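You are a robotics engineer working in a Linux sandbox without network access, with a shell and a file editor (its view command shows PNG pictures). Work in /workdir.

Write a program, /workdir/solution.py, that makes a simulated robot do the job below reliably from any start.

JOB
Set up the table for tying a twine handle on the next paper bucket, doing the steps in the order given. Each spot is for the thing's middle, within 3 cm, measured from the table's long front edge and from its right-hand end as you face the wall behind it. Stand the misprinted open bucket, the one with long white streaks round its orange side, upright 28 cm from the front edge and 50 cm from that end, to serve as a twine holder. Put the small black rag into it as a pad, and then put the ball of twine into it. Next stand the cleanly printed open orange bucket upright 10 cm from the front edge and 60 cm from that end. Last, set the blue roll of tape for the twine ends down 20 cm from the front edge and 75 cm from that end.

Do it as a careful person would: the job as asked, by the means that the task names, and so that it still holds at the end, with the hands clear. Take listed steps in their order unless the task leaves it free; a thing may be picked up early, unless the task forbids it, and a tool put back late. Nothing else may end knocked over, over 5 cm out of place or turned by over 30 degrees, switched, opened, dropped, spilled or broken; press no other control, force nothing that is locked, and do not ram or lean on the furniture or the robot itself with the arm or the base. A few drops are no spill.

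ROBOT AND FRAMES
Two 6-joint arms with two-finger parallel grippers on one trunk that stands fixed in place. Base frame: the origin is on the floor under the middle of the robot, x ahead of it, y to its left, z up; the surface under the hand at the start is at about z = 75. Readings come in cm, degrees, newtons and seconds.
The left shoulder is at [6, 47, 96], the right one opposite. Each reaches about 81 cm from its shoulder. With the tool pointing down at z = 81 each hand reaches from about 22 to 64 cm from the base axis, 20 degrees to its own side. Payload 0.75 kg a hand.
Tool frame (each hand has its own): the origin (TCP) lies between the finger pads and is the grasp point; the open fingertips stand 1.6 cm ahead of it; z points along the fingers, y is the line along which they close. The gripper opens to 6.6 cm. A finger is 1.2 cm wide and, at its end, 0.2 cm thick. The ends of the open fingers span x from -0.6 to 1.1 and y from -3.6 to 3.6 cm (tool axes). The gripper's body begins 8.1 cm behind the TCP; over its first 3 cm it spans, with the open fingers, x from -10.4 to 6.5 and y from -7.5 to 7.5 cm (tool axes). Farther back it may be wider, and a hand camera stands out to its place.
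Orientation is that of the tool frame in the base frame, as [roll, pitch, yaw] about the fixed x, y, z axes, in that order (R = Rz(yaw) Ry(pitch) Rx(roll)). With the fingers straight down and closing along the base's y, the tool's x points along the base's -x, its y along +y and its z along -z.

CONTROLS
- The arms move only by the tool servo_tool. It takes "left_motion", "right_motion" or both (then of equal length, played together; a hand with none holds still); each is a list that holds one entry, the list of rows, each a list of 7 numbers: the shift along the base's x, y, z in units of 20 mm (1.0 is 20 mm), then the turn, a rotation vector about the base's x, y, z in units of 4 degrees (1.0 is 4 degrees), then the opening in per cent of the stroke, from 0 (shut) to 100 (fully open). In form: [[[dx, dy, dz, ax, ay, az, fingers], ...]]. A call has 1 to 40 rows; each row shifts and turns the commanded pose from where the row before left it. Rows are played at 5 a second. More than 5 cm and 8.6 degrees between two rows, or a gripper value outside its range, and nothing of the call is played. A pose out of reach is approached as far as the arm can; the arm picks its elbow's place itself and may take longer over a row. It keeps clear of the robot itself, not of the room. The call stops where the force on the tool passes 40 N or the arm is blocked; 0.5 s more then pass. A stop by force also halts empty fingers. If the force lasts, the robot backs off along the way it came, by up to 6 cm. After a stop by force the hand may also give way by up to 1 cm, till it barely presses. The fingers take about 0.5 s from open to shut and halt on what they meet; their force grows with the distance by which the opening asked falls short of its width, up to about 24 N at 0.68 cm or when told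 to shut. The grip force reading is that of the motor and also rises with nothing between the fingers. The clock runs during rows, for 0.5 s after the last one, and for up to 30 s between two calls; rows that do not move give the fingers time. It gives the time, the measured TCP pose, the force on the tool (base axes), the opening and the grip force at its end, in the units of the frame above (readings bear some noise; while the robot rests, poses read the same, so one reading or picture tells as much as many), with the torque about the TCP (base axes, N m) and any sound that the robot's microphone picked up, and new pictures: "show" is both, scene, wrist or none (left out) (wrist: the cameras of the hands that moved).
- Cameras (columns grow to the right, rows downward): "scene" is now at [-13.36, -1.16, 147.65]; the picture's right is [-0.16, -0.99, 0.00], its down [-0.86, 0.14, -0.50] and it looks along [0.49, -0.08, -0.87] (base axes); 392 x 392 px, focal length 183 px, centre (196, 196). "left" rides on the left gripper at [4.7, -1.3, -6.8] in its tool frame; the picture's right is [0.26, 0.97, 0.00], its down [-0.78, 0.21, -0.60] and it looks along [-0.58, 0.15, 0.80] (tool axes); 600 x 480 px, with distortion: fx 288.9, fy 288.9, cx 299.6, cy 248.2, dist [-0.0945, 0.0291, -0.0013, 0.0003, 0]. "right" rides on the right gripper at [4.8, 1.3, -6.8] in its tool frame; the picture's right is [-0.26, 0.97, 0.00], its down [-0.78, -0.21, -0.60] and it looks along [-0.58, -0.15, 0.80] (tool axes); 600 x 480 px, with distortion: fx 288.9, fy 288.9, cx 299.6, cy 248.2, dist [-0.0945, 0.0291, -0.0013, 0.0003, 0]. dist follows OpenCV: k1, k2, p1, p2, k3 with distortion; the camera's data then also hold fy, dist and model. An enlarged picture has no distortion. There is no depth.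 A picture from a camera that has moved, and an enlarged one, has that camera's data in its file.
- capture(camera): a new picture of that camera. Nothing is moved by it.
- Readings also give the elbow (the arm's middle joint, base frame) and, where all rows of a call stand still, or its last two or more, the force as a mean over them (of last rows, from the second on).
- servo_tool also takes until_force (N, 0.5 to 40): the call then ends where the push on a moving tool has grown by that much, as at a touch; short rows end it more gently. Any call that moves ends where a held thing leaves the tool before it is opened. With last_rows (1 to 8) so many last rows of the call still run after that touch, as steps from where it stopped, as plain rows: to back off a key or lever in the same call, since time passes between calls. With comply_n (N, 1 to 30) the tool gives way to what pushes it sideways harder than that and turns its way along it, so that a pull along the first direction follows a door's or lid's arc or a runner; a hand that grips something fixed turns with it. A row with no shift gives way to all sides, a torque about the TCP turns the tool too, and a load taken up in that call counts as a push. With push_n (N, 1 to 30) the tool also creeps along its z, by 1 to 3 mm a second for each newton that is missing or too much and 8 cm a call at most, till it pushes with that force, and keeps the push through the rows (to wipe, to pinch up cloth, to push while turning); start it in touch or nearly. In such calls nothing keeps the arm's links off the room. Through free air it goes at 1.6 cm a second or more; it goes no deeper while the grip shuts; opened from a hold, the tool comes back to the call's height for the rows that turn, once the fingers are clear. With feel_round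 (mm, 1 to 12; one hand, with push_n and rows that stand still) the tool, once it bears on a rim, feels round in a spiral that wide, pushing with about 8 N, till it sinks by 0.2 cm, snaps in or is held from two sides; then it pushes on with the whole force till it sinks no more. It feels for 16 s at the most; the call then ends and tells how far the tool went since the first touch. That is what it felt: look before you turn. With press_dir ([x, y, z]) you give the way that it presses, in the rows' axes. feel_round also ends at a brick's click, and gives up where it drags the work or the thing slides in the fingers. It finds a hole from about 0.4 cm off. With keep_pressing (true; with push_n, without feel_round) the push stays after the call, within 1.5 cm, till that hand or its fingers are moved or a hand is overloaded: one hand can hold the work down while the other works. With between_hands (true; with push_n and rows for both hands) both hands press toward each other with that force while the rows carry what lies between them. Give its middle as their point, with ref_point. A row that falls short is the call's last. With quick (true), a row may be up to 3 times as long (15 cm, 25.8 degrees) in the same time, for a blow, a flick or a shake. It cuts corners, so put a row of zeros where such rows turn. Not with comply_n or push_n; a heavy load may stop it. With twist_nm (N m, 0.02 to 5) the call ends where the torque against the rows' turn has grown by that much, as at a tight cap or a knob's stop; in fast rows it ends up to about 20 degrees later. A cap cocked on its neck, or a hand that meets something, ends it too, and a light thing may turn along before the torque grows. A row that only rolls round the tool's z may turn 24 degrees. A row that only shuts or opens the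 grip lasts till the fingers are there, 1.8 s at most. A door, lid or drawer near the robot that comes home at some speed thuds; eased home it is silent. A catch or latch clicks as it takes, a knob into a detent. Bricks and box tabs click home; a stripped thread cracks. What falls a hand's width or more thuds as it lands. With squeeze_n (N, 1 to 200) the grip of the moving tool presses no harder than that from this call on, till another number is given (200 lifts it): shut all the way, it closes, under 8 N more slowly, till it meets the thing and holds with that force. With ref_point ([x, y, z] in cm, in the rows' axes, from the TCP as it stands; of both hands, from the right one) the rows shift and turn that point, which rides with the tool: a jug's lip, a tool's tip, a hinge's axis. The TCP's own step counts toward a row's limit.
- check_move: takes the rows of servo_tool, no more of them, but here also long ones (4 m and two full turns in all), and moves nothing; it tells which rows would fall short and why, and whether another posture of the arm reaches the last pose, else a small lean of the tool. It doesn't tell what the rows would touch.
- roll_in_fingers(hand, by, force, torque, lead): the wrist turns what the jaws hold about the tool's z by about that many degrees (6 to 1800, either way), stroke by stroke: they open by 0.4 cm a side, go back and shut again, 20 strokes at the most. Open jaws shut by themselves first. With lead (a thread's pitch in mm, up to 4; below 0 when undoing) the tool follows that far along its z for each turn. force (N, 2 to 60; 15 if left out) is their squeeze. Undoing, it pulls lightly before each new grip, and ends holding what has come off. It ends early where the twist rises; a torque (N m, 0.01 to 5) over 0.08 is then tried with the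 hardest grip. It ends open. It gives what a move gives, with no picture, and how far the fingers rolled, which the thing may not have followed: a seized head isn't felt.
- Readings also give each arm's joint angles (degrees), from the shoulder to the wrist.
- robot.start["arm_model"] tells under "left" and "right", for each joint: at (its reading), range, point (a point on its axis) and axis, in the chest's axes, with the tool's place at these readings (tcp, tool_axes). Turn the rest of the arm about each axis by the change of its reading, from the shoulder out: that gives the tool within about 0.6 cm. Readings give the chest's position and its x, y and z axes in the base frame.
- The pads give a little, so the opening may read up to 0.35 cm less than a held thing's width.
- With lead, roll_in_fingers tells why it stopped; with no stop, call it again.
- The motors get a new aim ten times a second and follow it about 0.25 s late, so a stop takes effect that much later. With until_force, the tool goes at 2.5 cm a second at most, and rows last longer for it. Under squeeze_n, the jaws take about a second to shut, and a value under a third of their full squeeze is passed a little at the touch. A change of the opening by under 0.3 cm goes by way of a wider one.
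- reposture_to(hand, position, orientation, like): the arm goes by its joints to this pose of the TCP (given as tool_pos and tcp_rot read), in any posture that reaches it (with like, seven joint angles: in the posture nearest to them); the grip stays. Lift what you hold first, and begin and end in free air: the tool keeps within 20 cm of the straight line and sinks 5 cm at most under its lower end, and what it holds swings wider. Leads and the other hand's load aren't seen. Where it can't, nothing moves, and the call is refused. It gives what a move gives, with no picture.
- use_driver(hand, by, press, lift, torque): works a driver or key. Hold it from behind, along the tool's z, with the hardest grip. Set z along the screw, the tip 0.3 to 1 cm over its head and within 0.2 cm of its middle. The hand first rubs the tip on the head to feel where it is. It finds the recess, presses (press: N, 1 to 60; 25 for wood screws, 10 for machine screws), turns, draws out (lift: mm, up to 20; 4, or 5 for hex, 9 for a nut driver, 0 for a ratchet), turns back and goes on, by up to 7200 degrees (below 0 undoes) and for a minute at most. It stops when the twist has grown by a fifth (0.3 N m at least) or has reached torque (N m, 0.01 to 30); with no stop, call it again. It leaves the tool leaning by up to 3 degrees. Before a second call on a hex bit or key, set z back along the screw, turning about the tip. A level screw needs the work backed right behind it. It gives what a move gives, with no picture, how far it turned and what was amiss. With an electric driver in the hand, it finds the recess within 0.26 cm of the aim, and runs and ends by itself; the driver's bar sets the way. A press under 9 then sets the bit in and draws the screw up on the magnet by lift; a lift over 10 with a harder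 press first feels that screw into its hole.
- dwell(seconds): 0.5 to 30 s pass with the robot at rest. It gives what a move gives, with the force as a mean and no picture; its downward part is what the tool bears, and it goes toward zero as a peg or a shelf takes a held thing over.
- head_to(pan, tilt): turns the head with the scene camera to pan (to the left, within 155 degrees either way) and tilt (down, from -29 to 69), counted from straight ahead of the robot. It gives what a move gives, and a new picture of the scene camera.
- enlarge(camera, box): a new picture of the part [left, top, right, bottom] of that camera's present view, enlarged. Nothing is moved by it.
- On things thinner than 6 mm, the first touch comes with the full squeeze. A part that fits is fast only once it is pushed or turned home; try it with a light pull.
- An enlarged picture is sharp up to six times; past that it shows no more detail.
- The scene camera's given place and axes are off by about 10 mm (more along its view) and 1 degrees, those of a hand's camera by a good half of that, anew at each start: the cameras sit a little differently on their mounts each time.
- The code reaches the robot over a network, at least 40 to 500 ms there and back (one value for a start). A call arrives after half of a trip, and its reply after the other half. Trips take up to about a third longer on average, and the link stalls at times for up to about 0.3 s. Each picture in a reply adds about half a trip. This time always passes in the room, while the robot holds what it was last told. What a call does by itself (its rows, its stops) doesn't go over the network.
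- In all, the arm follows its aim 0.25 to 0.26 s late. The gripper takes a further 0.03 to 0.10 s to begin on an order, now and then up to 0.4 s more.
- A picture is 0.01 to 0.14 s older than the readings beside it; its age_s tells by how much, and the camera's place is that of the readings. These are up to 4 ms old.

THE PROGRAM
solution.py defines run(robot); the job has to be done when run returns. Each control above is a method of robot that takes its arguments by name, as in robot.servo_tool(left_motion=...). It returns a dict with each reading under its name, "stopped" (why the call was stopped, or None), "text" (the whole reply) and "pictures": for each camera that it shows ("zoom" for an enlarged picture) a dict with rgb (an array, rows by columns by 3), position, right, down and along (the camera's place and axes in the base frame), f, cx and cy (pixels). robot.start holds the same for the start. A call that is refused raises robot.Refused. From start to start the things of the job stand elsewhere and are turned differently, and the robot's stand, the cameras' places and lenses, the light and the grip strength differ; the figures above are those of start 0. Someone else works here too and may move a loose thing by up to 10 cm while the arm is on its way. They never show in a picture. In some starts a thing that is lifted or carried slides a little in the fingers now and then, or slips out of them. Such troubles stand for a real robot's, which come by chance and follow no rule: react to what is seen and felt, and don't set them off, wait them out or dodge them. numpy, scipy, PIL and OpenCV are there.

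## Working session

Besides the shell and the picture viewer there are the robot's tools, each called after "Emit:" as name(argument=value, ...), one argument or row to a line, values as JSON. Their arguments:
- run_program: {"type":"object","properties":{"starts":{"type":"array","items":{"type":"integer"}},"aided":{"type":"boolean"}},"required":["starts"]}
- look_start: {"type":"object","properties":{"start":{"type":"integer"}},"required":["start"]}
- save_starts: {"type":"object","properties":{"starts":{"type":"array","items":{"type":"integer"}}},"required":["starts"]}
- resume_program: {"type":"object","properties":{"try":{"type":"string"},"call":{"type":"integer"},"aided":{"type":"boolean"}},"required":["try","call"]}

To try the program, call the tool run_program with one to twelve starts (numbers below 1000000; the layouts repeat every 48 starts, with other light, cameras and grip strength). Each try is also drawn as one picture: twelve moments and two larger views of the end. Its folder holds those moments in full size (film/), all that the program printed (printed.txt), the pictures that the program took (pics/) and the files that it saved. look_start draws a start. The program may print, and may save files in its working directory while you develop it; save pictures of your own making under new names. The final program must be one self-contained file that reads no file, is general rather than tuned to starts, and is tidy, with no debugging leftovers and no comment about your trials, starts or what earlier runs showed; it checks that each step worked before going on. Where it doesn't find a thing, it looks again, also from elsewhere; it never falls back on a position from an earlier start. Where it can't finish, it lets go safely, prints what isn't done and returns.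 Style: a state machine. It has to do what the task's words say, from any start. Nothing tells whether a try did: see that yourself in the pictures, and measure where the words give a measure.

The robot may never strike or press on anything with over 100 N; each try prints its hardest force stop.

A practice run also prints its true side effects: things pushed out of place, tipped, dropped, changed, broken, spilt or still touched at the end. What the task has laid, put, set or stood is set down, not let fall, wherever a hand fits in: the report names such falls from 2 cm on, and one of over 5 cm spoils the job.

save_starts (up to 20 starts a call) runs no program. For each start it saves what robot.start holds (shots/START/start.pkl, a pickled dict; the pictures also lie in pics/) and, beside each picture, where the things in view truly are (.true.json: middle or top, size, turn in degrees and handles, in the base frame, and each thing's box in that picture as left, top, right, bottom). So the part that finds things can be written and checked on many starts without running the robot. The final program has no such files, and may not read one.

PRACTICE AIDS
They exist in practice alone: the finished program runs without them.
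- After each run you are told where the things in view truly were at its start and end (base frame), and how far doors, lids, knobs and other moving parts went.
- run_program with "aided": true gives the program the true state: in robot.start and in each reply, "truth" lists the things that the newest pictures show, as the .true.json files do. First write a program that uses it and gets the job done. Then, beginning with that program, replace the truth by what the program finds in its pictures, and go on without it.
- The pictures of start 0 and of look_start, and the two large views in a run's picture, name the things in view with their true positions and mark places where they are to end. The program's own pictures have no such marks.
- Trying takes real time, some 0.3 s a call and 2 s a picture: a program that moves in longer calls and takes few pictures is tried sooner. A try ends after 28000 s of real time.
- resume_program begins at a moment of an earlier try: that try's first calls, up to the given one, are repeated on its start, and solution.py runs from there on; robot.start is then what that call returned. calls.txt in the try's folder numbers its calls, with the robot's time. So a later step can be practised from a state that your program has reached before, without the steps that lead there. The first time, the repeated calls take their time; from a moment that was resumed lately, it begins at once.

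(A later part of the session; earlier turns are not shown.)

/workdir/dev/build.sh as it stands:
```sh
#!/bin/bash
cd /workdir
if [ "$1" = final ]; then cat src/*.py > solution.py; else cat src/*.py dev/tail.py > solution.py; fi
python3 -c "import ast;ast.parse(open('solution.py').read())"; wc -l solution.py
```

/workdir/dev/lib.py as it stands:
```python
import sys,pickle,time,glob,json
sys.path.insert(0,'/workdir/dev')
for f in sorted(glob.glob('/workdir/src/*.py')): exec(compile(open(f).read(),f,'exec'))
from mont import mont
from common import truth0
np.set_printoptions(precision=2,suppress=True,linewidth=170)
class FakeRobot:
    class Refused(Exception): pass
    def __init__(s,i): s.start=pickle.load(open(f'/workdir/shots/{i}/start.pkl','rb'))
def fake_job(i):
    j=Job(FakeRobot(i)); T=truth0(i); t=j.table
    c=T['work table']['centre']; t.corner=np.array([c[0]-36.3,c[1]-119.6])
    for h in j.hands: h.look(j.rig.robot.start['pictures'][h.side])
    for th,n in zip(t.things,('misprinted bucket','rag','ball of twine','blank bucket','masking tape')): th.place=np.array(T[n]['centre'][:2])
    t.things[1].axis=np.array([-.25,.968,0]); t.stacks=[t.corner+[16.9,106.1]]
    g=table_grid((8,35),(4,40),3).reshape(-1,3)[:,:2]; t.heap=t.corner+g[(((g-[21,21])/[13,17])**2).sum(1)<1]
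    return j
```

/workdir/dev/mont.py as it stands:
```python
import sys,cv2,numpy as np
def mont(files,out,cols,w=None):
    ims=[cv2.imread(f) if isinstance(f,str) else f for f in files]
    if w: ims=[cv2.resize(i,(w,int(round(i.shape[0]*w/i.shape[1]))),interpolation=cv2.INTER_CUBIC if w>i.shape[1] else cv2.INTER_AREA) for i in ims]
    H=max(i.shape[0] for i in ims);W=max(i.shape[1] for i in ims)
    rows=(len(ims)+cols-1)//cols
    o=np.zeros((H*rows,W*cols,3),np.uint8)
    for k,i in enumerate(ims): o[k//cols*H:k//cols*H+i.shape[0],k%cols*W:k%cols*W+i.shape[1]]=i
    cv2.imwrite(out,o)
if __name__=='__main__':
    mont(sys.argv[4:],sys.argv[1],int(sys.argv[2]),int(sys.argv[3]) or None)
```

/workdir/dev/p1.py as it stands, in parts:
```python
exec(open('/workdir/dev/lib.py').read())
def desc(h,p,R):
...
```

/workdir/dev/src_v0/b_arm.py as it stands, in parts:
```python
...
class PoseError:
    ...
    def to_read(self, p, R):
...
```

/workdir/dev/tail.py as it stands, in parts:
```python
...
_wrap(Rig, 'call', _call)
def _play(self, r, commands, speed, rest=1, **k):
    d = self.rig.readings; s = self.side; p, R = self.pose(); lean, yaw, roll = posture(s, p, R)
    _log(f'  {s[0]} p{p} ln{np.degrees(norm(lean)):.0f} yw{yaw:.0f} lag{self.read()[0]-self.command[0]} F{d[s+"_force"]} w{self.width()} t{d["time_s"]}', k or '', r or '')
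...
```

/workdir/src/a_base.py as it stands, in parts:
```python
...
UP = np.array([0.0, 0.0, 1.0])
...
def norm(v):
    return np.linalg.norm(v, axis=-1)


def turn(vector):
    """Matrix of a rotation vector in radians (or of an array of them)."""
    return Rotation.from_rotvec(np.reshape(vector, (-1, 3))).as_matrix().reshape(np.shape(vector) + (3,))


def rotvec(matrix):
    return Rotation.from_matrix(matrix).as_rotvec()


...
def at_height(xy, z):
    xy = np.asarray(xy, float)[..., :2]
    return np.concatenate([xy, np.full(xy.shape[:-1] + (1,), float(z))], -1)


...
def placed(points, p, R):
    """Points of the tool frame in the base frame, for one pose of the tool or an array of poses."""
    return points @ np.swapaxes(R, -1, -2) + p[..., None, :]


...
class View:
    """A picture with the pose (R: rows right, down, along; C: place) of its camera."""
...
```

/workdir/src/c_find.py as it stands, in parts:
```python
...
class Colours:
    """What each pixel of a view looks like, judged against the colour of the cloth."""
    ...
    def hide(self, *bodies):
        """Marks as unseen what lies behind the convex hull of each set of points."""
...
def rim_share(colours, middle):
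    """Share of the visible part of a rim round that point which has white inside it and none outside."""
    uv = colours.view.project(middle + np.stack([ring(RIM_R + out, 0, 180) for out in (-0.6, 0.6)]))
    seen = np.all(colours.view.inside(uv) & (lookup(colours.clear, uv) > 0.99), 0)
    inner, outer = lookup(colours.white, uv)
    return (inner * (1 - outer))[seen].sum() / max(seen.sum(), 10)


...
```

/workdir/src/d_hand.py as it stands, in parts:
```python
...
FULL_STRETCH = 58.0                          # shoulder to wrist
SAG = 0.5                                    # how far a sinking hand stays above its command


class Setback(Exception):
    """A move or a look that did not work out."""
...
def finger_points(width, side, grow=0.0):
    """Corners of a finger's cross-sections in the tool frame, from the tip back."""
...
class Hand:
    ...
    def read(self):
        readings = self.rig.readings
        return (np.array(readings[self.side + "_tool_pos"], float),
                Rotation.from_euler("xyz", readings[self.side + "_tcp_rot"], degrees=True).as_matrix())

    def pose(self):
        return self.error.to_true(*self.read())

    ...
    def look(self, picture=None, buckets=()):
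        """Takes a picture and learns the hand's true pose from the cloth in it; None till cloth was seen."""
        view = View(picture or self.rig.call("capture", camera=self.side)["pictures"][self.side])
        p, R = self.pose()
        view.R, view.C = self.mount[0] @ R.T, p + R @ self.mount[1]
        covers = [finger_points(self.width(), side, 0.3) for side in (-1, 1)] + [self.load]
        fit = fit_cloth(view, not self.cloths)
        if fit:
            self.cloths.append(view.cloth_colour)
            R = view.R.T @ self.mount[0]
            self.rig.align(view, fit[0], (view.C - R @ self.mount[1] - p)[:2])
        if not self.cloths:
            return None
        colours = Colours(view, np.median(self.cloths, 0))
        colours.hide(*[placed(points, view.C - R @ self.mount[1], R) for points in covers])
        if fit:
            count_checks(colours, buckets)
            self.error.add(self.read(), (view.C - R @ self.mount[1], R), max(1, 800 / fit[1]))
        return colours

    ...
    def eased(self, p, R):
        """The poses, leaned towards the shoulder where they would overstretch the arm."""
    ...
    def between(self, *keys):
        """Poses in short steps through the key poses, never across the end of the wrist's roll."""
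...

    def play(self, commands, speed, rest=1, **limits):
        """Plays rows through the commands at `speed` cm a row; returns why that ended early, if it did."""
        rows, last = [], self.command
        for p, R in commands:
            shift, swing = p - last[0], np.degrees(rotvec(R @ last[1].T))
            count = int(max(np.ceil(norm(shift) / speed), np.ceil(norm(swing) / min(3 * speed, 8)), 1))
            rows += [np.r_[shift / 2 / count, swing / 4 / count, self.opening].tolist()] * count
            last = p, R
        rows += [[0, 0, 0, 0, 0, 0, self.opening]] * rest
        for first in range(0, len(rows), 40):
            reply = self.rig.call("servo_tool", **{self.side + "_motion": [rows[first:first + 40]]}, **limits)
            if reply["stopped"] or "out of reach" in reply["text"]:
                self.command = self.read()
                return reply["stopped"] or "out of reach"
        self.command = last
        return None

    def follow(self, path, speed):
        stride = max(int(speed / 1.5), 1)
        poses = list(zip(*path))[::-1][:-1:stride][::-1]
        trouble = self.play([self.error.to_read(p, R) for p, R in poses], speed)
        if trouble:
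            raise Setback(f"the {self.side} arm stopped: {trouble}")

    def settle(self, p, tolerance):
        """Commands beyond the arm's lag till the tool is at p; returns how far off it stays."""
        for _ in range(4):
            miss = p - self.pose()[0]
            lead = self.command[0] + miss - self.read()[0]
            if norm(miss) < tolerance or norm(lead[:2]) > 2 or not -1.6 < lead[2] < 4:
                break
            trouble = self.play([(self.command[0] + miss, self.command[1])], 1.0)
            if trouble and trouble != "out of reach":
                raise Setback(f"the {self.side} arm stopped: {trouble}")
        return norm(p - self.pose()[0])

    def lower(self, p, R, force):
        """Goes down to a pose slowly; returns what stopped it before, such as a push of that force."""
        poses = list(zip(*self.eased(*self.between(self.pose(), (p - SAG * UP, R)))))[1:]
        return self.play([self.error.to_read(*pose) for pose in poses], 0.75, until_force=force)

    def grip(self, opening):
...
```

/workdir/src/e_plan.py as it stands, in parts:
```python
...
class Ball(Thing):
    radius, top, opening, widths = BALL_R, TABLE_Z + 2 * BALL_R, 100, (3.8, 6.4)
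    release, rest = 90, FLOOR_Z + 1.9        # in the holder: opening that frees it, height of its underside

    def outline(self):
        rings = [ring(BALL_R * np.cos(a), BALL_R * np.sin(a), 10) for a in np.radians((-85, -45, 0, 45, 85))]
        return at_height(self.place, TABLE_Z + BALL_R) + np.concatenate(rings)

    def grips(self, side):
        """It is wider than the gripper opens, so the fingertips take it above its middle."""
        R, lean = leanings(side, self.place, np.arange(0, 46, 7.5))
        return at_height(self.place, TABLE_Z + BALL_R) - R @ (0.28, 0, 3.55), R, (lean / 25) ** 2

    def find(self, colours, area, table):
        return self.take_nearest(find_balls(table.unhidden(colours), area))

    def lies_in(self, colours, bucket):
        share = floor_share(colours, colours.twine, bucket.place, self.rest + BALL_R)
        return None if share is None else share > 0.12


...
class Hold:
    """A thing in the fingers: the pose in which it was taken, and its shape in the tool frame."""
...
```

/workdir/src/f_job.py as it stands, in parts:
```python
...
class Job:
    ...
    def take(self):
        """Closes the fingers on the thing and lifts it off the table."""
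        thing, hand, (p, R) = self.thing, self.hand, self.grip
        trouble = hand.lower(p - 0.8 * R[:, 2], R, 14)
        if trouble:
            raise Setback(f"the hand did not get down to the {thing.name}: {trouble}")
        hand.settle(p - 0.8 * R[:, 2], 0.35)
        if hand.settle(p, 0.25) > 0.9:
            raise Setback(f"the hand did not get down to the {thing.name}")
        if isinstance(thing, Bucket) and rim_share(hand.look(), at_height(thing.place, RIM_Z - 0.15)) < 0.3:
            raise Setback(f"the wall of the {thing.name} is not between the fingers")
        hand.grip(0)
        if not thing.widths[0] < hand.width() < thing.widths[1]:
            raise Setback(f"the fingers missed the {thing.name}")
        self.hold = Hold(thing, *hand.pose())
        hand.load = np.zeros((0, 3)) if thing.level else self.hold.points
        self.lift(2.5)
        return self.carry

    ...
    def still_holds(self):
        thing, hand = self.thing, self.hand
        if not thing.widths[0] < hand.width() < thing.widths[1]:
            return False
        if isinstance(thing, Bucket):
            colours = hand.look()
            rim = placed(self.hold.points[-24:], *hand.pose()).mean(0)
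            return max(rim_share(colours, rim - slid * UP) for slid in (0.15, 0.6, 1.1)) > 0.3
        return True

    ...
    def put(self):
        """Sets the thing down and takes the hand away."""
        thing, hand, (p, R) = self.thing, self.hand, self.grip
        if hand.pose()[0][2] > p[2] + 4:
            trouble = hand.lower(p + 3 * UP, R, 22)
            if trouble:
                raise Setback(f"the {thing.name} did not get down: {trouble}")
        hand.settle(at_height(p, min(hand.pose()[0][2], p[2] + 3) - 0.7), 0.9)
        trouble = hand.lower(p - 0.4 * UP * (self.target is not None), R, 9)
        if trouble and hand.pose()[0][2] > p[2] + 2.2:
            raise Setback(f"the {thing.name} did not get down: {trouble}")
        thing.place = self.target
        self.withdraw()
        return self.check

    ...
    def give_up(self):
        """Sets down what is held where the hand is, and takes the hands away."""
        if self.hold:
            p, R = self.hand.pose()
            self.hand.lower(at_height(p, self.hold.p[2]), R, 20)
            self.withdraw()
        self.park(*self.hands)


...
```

```bash
cd /workdir; cut -c1-170 runs/011_start0/dev.txt | sed -n '106,135p'; P=runs/011_start0/pics; python3 dev/mont.py dev/m1.png 3 500 $P/016_right.png $P/019_right.png $P/036_right.png $P/038_right.png $P/047_right.png $P/049_right.png
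```

```text
50    TEXT ["stopped in row 3 (right hand): the force on the tool changed by as much as was asked; the commanded pose now lies on the row's line, as far along as the tool
50   r p[ 60.38 -33.49  82.56] ln34 yw-88 lag[0. 0. 0.] F[2.3, 1.2, -1.1] w6.56 t94.5 {'until_force': 14} stopped in row 3 (right hand): the force on the tool changed by 
50 SETBACK the hand did not get down to the rag: stopped in row 3 (right hand): the force on the tool changed by as much as was asked; the commanded pose now lies on the 
50 STATE recover rag {'at': 50, 'centre': [60.3, -28.0, 76.3], 'corners': [[63.9, -32.2, 75.7], [61.4, -22.8, 76.5], [56.2, -23.6, 75.9], [58.8, -33.8, 75.9]]}
50    before release {'at': 50, 'centre': [60.3, -28.0, 76.3], 'corners': [[63.9, -32.2, 75.7], [61.4, -22.8, 76.5], [56.2, -23.6, 75.9], [58.8, -33.8, 75.9]]}
51   r p[ 59.88 -37.86  95.37] ln34 yw-88 lag[ 0.12 -0.02 -1.53] F[-2.8, 0.9, -9.5] w6.56 t99.4  
52   r p[ 59.83 -37.86  96.95] ln34 yw-87 lag[ 0.27 -0.04 -1.48] F[2.1, 1.4, -7.4] w6.56 t100.8  
52 STATE check rag {'at': 52, 'centre': [60.3, -28.0, 76.3], 'corners': [[63.9, -32.2, 75.7], [61.4, -22.8, 76.5], [56.2, -23.6, 75.9], [58.8, -33.8, 75.9]]}
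53   look r innov[-0.1  -0.02 -0.06] [ 0.13 -0.33 -0.07]
53    find rag: True [ 60.18 -28.02] [-0.27  0.96  0.  ] err[-0.12 -0.02] at53 z76.3 tiltNone
53 STATE choose rag {'at': 53, 'centre': [60.3, -28.0, 76.3], 'corners': [[63.9, -32.2, 75.7], [61.4, -22.8, 76.5], [56.2, -23.6, 75.9], [58.8, -33.8, 75.9]]}
54   r p[ 30.82 -37.91 109.04] ln1 yw0 lag[0.78 0.09 1.  ] F[12.5, 4.4, 6.2] w6.56 t105.7  
55    find misprinted bucket: True [48.6 -2.9]  err[0.2 0.2] at55 z82.2 tilt0
55    find clean bucket: True [28.8 18.3]  err[0.3 0.2] at55 z82.2 tilt0
55    find rag: True [ 59.97 -27.96] [-0.31  0.95  0.  ] err[-0.33  0.04] at55 z76.3 tiltNone
55    find ball of twine: False [54.1 12.8]  err[0.2 0.1] at55 z78.6 tilt0
55    find tape: True [54.9 31.6]  err[0.2 0. ] at55 z76.2 tilt0
55 STATE reach rag {'at': 55, 'centre': [60.3, -28.0, 76.3], 'corners': [[63.9, -32.2, 75.7], [61.4, -22.8, 76.5], [56.2, -23.6, 75.9], [58.8, -33.8, 75.9]]}
55    plan rag right 801 None 4.9s
56   r p[ 59.99 -39.45  90.21] ln35 yw-83 lag[-0.01  0.02  0.92] F[-24.9, 2.2, -1.7] w6.56 t115.8  
57   look r innov[ 0.02 -0.02 -0.01] [0.04 0.06 0.  ]
57    find rag: True [ 60.18 -28.09] [-0.31  0.95  0.  ] err[-0.12 -0.09] at57 z76.3 tiltNone
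58   r p[ 60.77 -34.65  83.22] ln35 yw-84 lag[ 0.23 -0.19  1.28] F[7.3, -1.1, 5.2] w6.56 t118.8  
59   look r innov[-0.03  0.02 -0.01] [ 0.01 -0.11  0.05]
59    find rag: True [ 60.12 -28.01] [-0.33  0.94  0.  ] err[-0.18 -0.01] at59 z76.3 tiltNone
59 STATE take rag {'at': 59, 'centre': [60.3, -28.0, 76.3], 'corners': [[63.9, -32.2, 75.7], [61.4, -22.8, 76.5], [56.2, -23.6, 75.9], [58.8, -33.8, 75.9]]}
60    TEXT ["stopped in row 2 (right hand): the force on the tool changed by as much as was asked; the commanded pose now lies on the row's line, as far along as the tool
60   r p[ 60.62 -34.38  82.79] ln35 yw-84 lag[0. 0. 0.] F[-1.1, 0.8, -2.2] w6.56 t120.6 {'until_force': 14} stopped in row 2 (right hand): the force on the tool changed b
60 SETBACK the hand did not get down to the rag: stopped in row 2 (right hand): the force on the tool changed by as much as was asked; the commanded pose now lies on the 
60 STATE recover rag {'at': 60, 'centre': [60.3, -28.0, 76.3], 'corners': [[63.9, -32.2, 75.7], [61.4, -22.8, 76.5], [56.2, -23.6, 75.9], [58.8, -33.8, 75.9]]}[ WARN:0@0.006] global loadsave.cpp:275 findDecoder imread_('runs/011_start0/pics/016_right.png'): can't open/read file: check file path/integrity
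[ WARN:0@0.015] global loadsave.cpp:275 findDecoder imread_('runs/011_start0/pics/036_right.png'): can't open/read file: check file path/integrity
[ WARN:0@0.015] global loadsave.cpp:275 findDecoder imread_('runs/011_start0/pics/038_right.png'): can't open/read file: check file path/integrity
[ WARN:0@0.023] global loadsave.cpp:275 findDecoder imread_('runs/011_start0/pics/049_right.png'): can't open/read file: check file path/integrity
Traceback (most recent call last):
  File "/workdir/dev/mont.py", line 11, in <module>
    mont(sys.argv[4:],sys.argv[1],int(sys.argv[2]),int(sys.argv[3]) or None)
    ~~~~^^^^^^^^^^^^^^^^^^^^^^^^^^^^^^^^^^^^^^^^^^^^^^^^^^^^^^^^^^^^^^^^^^^^
  File "/workdir/dev/mont.py", line 4, in mont
    if w: ims=[cv2.resize(i,(w,int(round(i.shape[0]*w/i.shape[1]))),interpolation=cv2.INTER_CUBIC if w>i.shape[1] else cv2.INTER_AREA) for i in ims]
                                         ^^^^^^^
AttributeError: 'NoneType' object has no attribute 'shape'
```

View /workdir/dev/m1.png

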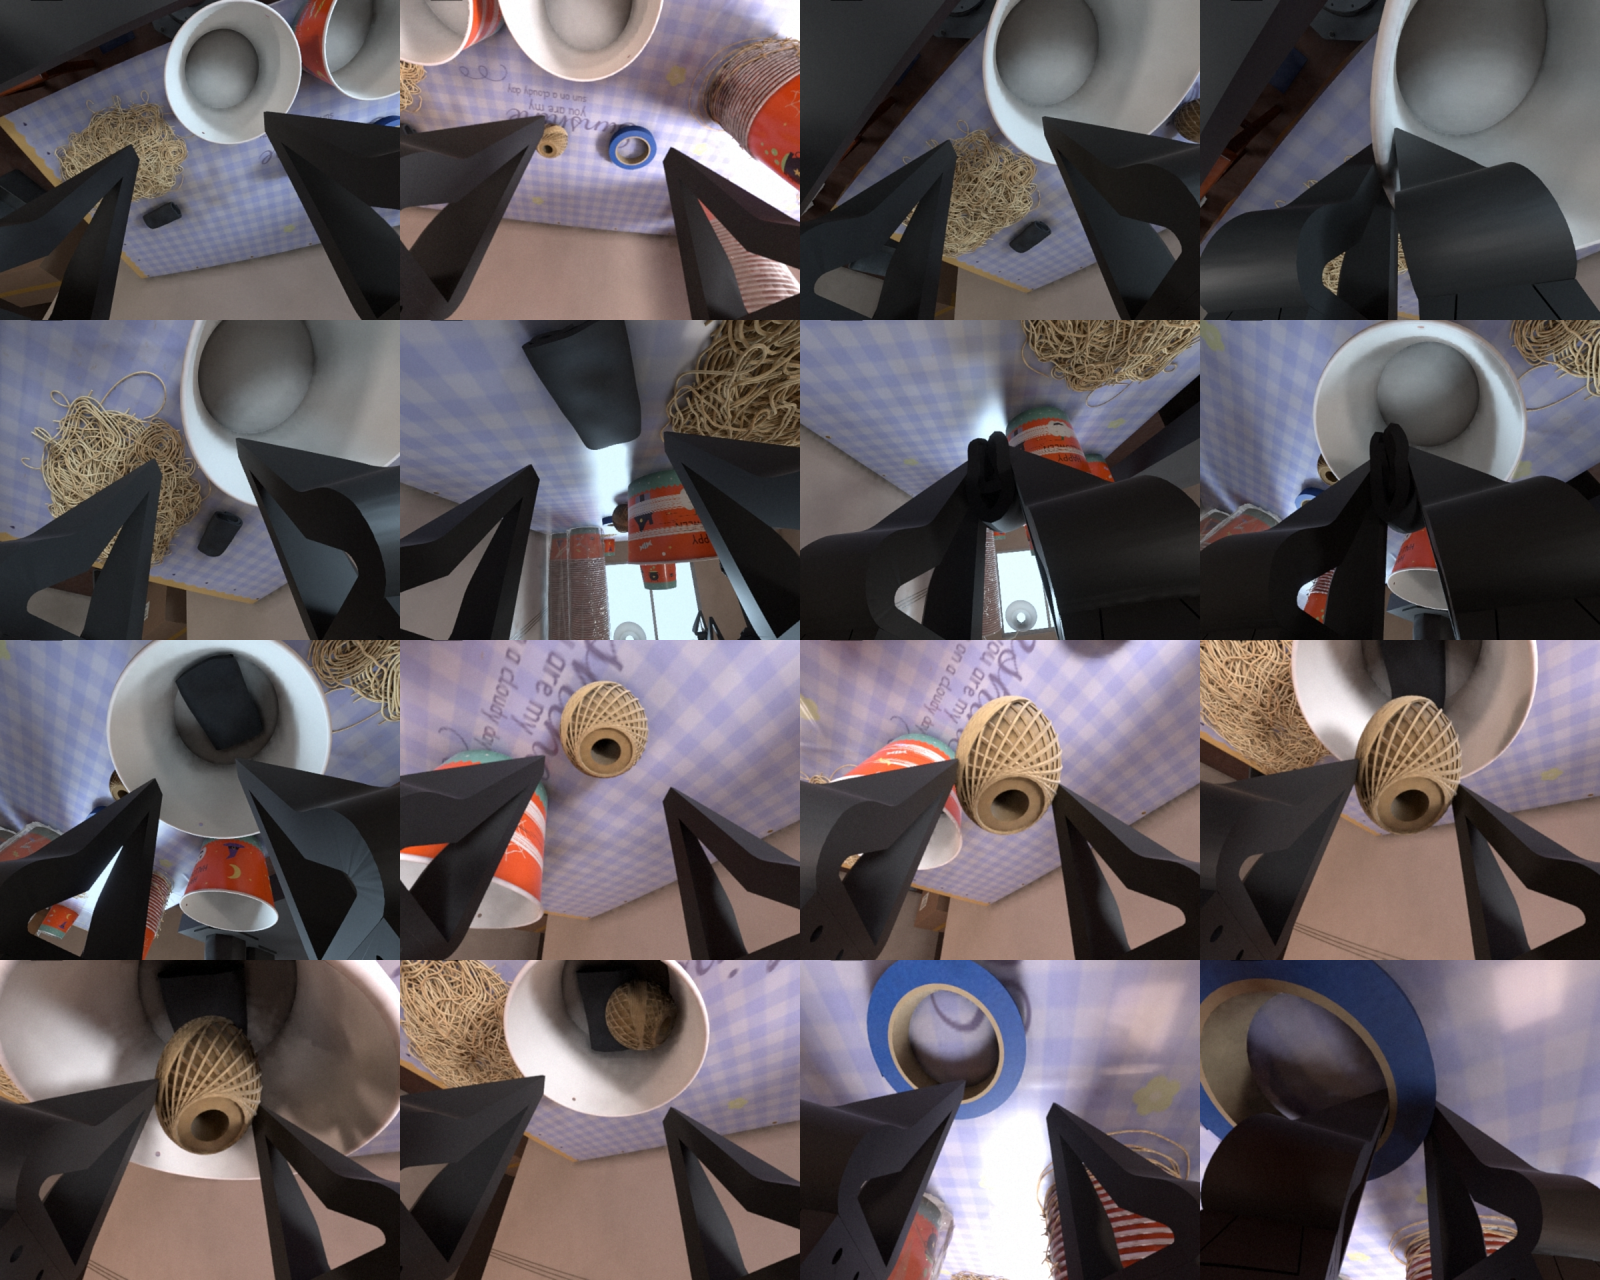

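```bash
cd /workdir; ls runs/011_start0/pics | grep png | tr '\n' ' '; head -30 runs/011_start0/calls.txt | cut -c1-150
```

```text
000_left.png 000_right.png 000_scene.png 004_scene.png 005_zoom.png 006_zoom.png 007_zoom.png 008_zoom.png 009_zoom.png 012_right.png 014_right.png 019_right.png 023_right.png 024_right.png 028_right.png 030_zoom.png 033_right.png 035_right.png 040_right.png 044_right.png 047_right.png 053_right.png 055_zoom.png 058_right.png 060_right.png 065_right.png 068_zoom.png 071_right.png 073_right.png 078_right.png 080_zoom.png 083_right.png 085_right.png 090_right.png 092_zoom.png 095_right.png 097_right.png 102_right.png 104_zoom.png 107_right.png 109_right.png 112_right.png 115_zoom.png 117_right.png 120_right.png 124_right.png 127_zoom.png 129_right.png 132_right.png 136_right.png 138_zoom.png 141_right.png 143_right.png 147_right.png 150_zoom.png 152_right.png 154_right.png 159_right.png 161_zoom.png 164_right.png 166_right.png 170_right.png 172_zoom.png 1 6.0 s servo_tool
2 8.3 s servo_tool
3 9.7 s head_to
4 10.0 s enlarge
5 10.7 s enlarge
6 11.1 s enlarge
7 11.8 s enlarge
8 12.2 s enlarge
9 17.6 s servo_tool
10 17.9 s capture
11 20.4 s servo_tool
12 20.7 s capture
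13 24.3 s servo_tool
14 25.6 s servo_tool
15 26.7 s servo_tool
16 27.0 s capture
17 29.0 s servo_tool
18 31.2 s servo_tool
19 31.4 s capture
20 31.9 s capture
21 33.7 s servo_tool
22 36.5 s servo_tool
23 36.7 s capture
24 40.3 s servo_tool
25 40.5 s enlarge
26 46.6 s servo_tool
27 46.9 s capture
28 49.2 s servo_tool
29 49.5 s capture
30 53.2 s servo_tool
```

```bash
cd /workdir; df -h /workdir | tail -1; cat >> dev/lib.py <<'EOF'
import os
def run_dir(k):
    return k if os.path.isdir(k) else sorted(glob.glob(f'/workdir/runs/{k}*'))[-1]
def pic_files(d):
    calls=[l.split() for l in open(d+'/calls.txt')]
    ns=[int(c[0]) for c in calls if len(c)>3 and c[3] in('capture','enlarge')]
    fs=sorted([f for f in glob.glob(d+'/pics/*.png') if '/000_' not in f and 'scene' not in f],key=lambda f:int(os.path.basename(f).split('_')[0]))
    return dict(zip(ns,fs))
def load_looks(d):
    L,corner,heap=pickle.load(open(d+'/looks.pkl','rb')); F=pic_files(d)
    for l in L:
        l['file']=F.get(l['n']) if l['n'] else f"{d}/pics/000_{l['cam']}.png"; l['corner']=corner
    return L
def colours_of(l):
    pic=json.load(open(l['file'][:-4]+'.json')); pic['rgb']=cv2.imread(l['file'])[...,::-1].copy()
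    v=View(pic); v.R,v.C=l['R'],l['C']; c=Colours(v,l['cloth'])
    if 'pose' in l: c.hide(*[placed(P,*l['pose']) for P in [finger_points(l['width'],s,.3) for s in(-1,1)]+[l['load']]])
    return c
EOF
cat > dev/show.py <<'EOF'
exec(open('/workdir/dev/lib.py').read())
d=run_dir(sys.argv[1]); F=pic_files(d); ims=[]
for n in sys.argv[4:]:
    im=cv2.imread(F[int(n)]); cv2.putText(im,n,(5,25),0,.9,(0,255,0),2); ims.append(im)
mont(ims,'/workdir/dev/m1.png',int(sys.argv[2]),int(sys.argv[3]))
EOF
cat runs/011_start0/pics/019_right.json; python3 dev/show.py 011 3 500 16 19 36 38 47 49
```

```text
/dev/vda        252G  2.0G   80G   3% /
{"position": [20.44, -6.51, 93.78], "right": [0.5963, 0.7928, 0.1261], "down": [0.563, -0.5249, 0.6384], "along": [0.5723, -0.3096, -0.7593], "f": 288.9, "cx": 299.6, "cy": 248.2, "fy": 288.9, "dist": [-0.0945, 0.0291, -0.0013, 0.0003, 0], "model": "radial", "age_s": 0.017}
```

View /workdir/dev/m1.png

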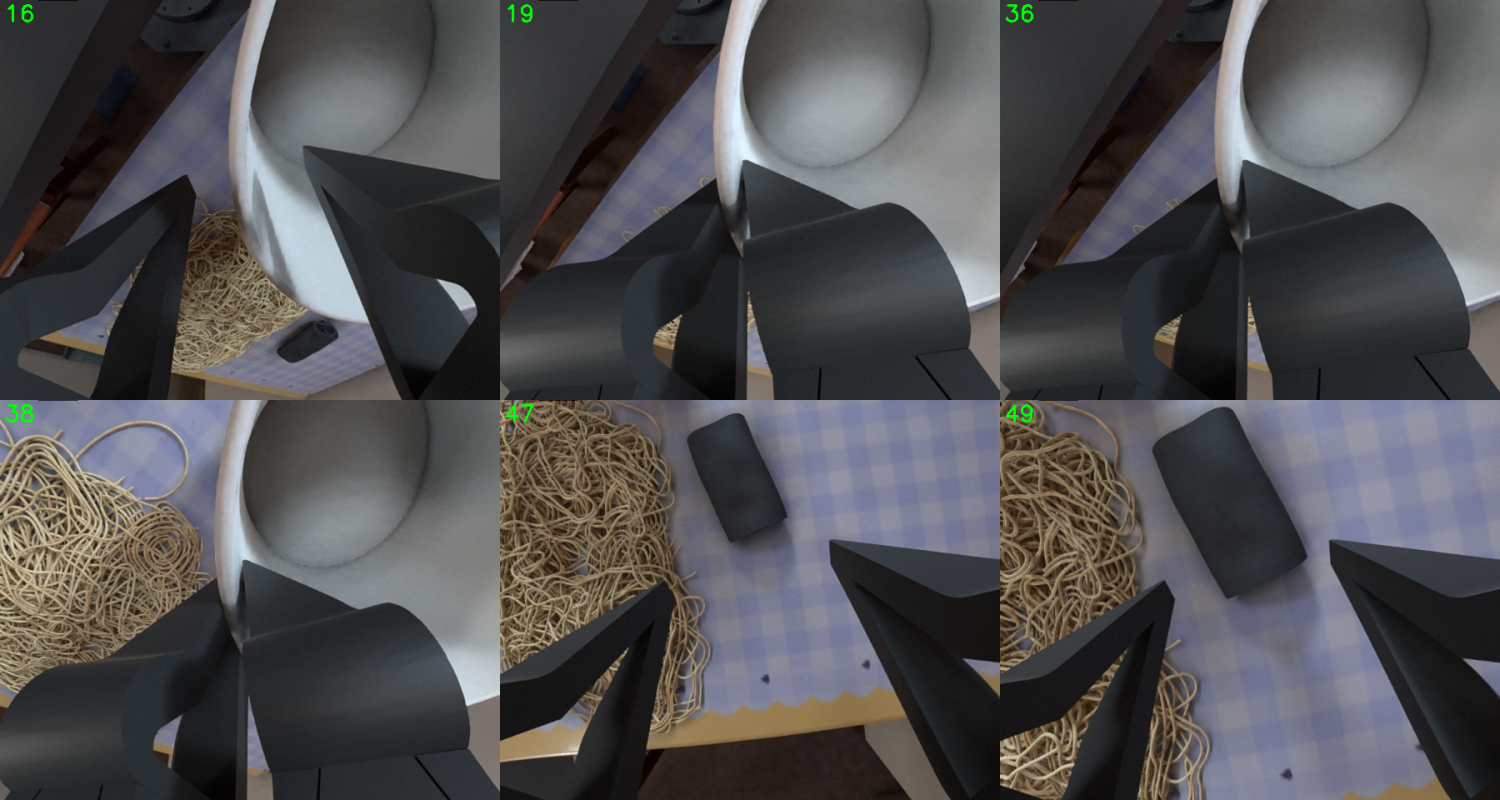

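```bash
cd /workdir; python3 - <<'EOF'
def sub(f,a,b):
    s=open(f).read(); assert s.count(a)==1,(f,a,s.count(a)); open(f,'w').write(s.replace(a,b))
d='src/d_hand.py'; j='src/f_job.py'; e='src/e_plan.py'; c='src/c_find.py'
sub(d,'''    def lower(self, p, R, force):
        """Goes down to a pose slowly; returns what stopped it before, such as a push of that force."""
        poses = list(zip(*self.eased(*self.between(self.pose(), (p - SAG * UP, R)))))[1:]
        return self.play([self.error.to_read(*pose) for pose in poses], 0.75, until_force=force)
''','''    def lower(self, p, R):
        """Goes down to a pose in ever shorter moves; False if something bears the hand before that.

        The force reading is mostly friction, so a touch is told from how far the hand stays above its command.
        """
        start = self.pose()
        way = start[0] - p
        for left in (15, 12, 9, 6, 3.5, 1.5, 0):
            if left < norm(way) - 1 or left == 0:
                share = left / max(norm(way), 1)
                goal = p + share * way - SAG * UP, turn(share * rotvec(start[1] @ R.T)) @ R
                self.follow(self.eased(*self.between(self.pose(), goal)), 1.0)
                if self.read()[0][2] - self.command[0][2] > BORNE:
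                    return False
        return True
''')
sub(d,'''SAG = 0.5                                    # how far a sinking hand stays above its command
''','''SAG, BORNE = 0.6, 1.9                        # how far a sinking hand stays above its command: free, and borne
''')
sub(d,"not -1.6 < lead[2] < 4","not -BORNE < lead[2] < 4")
sub(d,"def play(self, commands, speed, rest=1, **limits):","def play(self, commands, speed, rest=1):")
sub(d,"[rows[first:first + 40]]}, **limits)","[rows[first:first + 40]]})")
sub(d,"max(1, 800 / fit[1]))","max(1, 700 / fit[1]) ** 2)")
sub(c,"for out in (-0.6, 0.6)","for out in (-1, 1)")
sub(e,"FLOOR_Z + 1.9  ","FLOOR_Z + 2.3  ")
sub(j,'''        trouble = hand.lower(p - 0.8 * R[:, 2], R, 14)
        if trouble:
            raise Setback(f"the hand did not get down to the {thing.name}: {trouble}")
        hand.settle(p - 0.8 * R[:, 2], 0.35)
        if hand.settle(p, 0.25) > 0.9:
''','''        if not hand.lower(p - 0.6 * R[:, 2], R) or hand.settle(p, 0.25) > 0.9:
''')
sub(j,"self.hold = Hold(thing, *hand.pose())","self.hold = Hold(thing, at_height(p, hand.pose()[0][2]), R)")
sub(j,'''        if hand.pose()[0][2] > p[2] + 4:
            trouble = hand.lower(p + 3 * UP, R, 22)
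            if trouble:
                raise Setback(f"the {thing.name} did not get down: {trouble}")
        hand.settle(at_height(p, min(hand.pose()[0][2], p[2] + 3) - 0.7), 0.9)
        trouble = hand.lower(p - 0.4 * UP * (self.target is not None), R, 9)
        if trouble and hand.pose()[0][2] > p[2] + 2.2:
            raise Setback(f"the {thing.name} did not get down: {trouble}")
''','''        if hand.lower(p, R) and self.target is not None:
            hand.settle(at_height(hand.pose()[0], p[2]), 0.35)
        if hand.pose()[0][2] > p[2] + 2.5:
            raise Setback(f"something is in the way of the {thing.name}")
''')
sub(j,"self.hand.lower(at_height(p, self.hold.p[2]), R, 20)","self.hand.lower(at_height(p, self.hold.p[2]), R)")
sub(j,"return max(rim_share(colours, rim - slid * UP) for slid in (0.15, 0.6, 1.1)) > 0.3","return max(rim_share(colours, rim - slid * UP) for slid in (0.3, 1.3)) > 0.3")
sub('dev/tail.py',"def _play(self, r, commands, speed, rest=1, **k):","def _play(self, r, commands, speed, rest=1, **k):")
EOF
dev/build.sh
```

```text
1590 solution.py
```

Emit:
run_program(
  starts=[0],
  aided=true,
)

```text
start 0: the program ran to its end; ended at 259 s after 125 calls; force stops 0; side effects: ball is still touched; picture: runs/012_start0/film.png
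truly, at the start (base frame, cm): misprinted bucket middle [29.0, -2.0, 82.2], turned -90.0 degrees; work table middle [56.4, 66.4, 37.5], turned -90.0 degrees; rag middle [60.3, -28.0, 76.3], its own corners [[58.6, -23.7, 76.4], [61.0, -33.3, 76.4], [60.5, -32.7, 75.3], [58.1, -23.0, 75.3]], 33% lying open; ball of twine middle [53.9, 12.7, 78.6], turned 126.0 degrees; blank bucket middle [28.5, 18.1, 82.2], turned 7.0 degrees; masking tape middle [54.7, 31.6, 76.2], turned 104.0 degrees; finished bucket middle [37.0, 52.9, 96.1], turned 60.0 degrees; finished bucket middle [37.0, 52.9, 95.2], turned 50.0 degrees; finished bucket middle [37.0, 52.9, 94.3], turned 70.0 degrees; finished bucket middle [37.0, 52.9, 93.5], turned 40.0 degrees; finished bucket middle [37.0, 52.9, 92.6], turned 80.0 degrees; finished bucket middle [37.0, 52.9, 91.7], turned 60.0 degrees; finished bucket middle [37.0, 52.9, 90.8], turned 30.0 degrees; twine length middle [35.1, -16.6, 75.1]; finished bucket middle [37.0, 52.9, 90.0], turned 70.0 degrees; finished bucket middle [37.0, 52.9, 89.1], turned 50.0 degrees
truly, at the end (base frame, cm): misprinted bucket middle [48.0, -3.1, 82.2], turned -91.0 degrees; work table middle [56.4, 66.4, 37.5], turned -90.0 degrees; rag middle [47.7, -3.7, 77.0], its own corners [[43.3, -6.9, 77.3], [52.4, -2.5, 77.0], [52.2, -1.3, 76.1], [43.9, -7.3, 76.2]], 36% lying open; ball of twine middle [25.9, 35.9, 109.4], turned -163.0 degrees; blank bucket middle [28.5, 18.1, 82.2], turned 7.0 degrees; masking tape middle [54.7, 31.6, 76.2], turned 104.0 degrees; finished bucket middle [37.0, 52.9, 96.1], turned 60.0 degrees; finished bucket middle [37.0, 52.9, 95.2], turned 50.0 degrees; finished bucket middle [37.0, 52.9, 94.3], turned 70.0 degrees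; finished bucket middle [37.0, 52.9, 93.5], turned 40.0 degrees; finished bucket middle [37.0, 52.9, 92.6], turned 80.0 degrees; finished bucket middle [37.0, 52.9, 91.7], turned 60.0 degrees; finished bucket middle [37.0, 52.9, 90.8], turned 30.0 degrees; finished bucket middle [37.0, 52.9, 90.0], turned 70.0 degrees; finished bucket middle [37.0, 52.9, 89.1], turned 50.0 degrees; finished bucket middle [37.0, 52.9, 88.2], turned 90.0 degrees
The misprinted bucket stands 0.5 cm from its spot.
The rag is in the holder.
Setback: the ball of twine is nowhere to be seen.
Setback: the left arm stopped: out of reach.
Setback: the left arm stopped: out of reach.
Setback: the left arm stopped: out of reach.
Setback: the left arm stopped: out of reach.
Setback: the left arm stopped: out of reach.
Setback: the left arm stopped: out of reach.
Setback: the left arm stopped: out of reach.
Setback: the left arm stopped: out of reach.
Setback: the left arm stopped: out of reach.
Setback: the left arm stopped: out of reach.
Setback: the left arm stopped: out of reach.
Setback: the left arm stopped: out of reach.
Setback: the left arm stopped: out of reach.
Setback: the left arm stopped: out of reach.
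Setback: the left arm stopped: out of reach.
Setback: the left arm stopped: out of reach.
Setback: the left arm stopped: out of reach.
Setback: the left arm stopped: out of reach.
Setback: the left arm stopped: out of reach.
Setback: the left arm stopped: out of reach.
Not done: the ball of twine is not in its place.
Not done: the clean bucket is not in its place.
Not done: the tape is not in its place.
```

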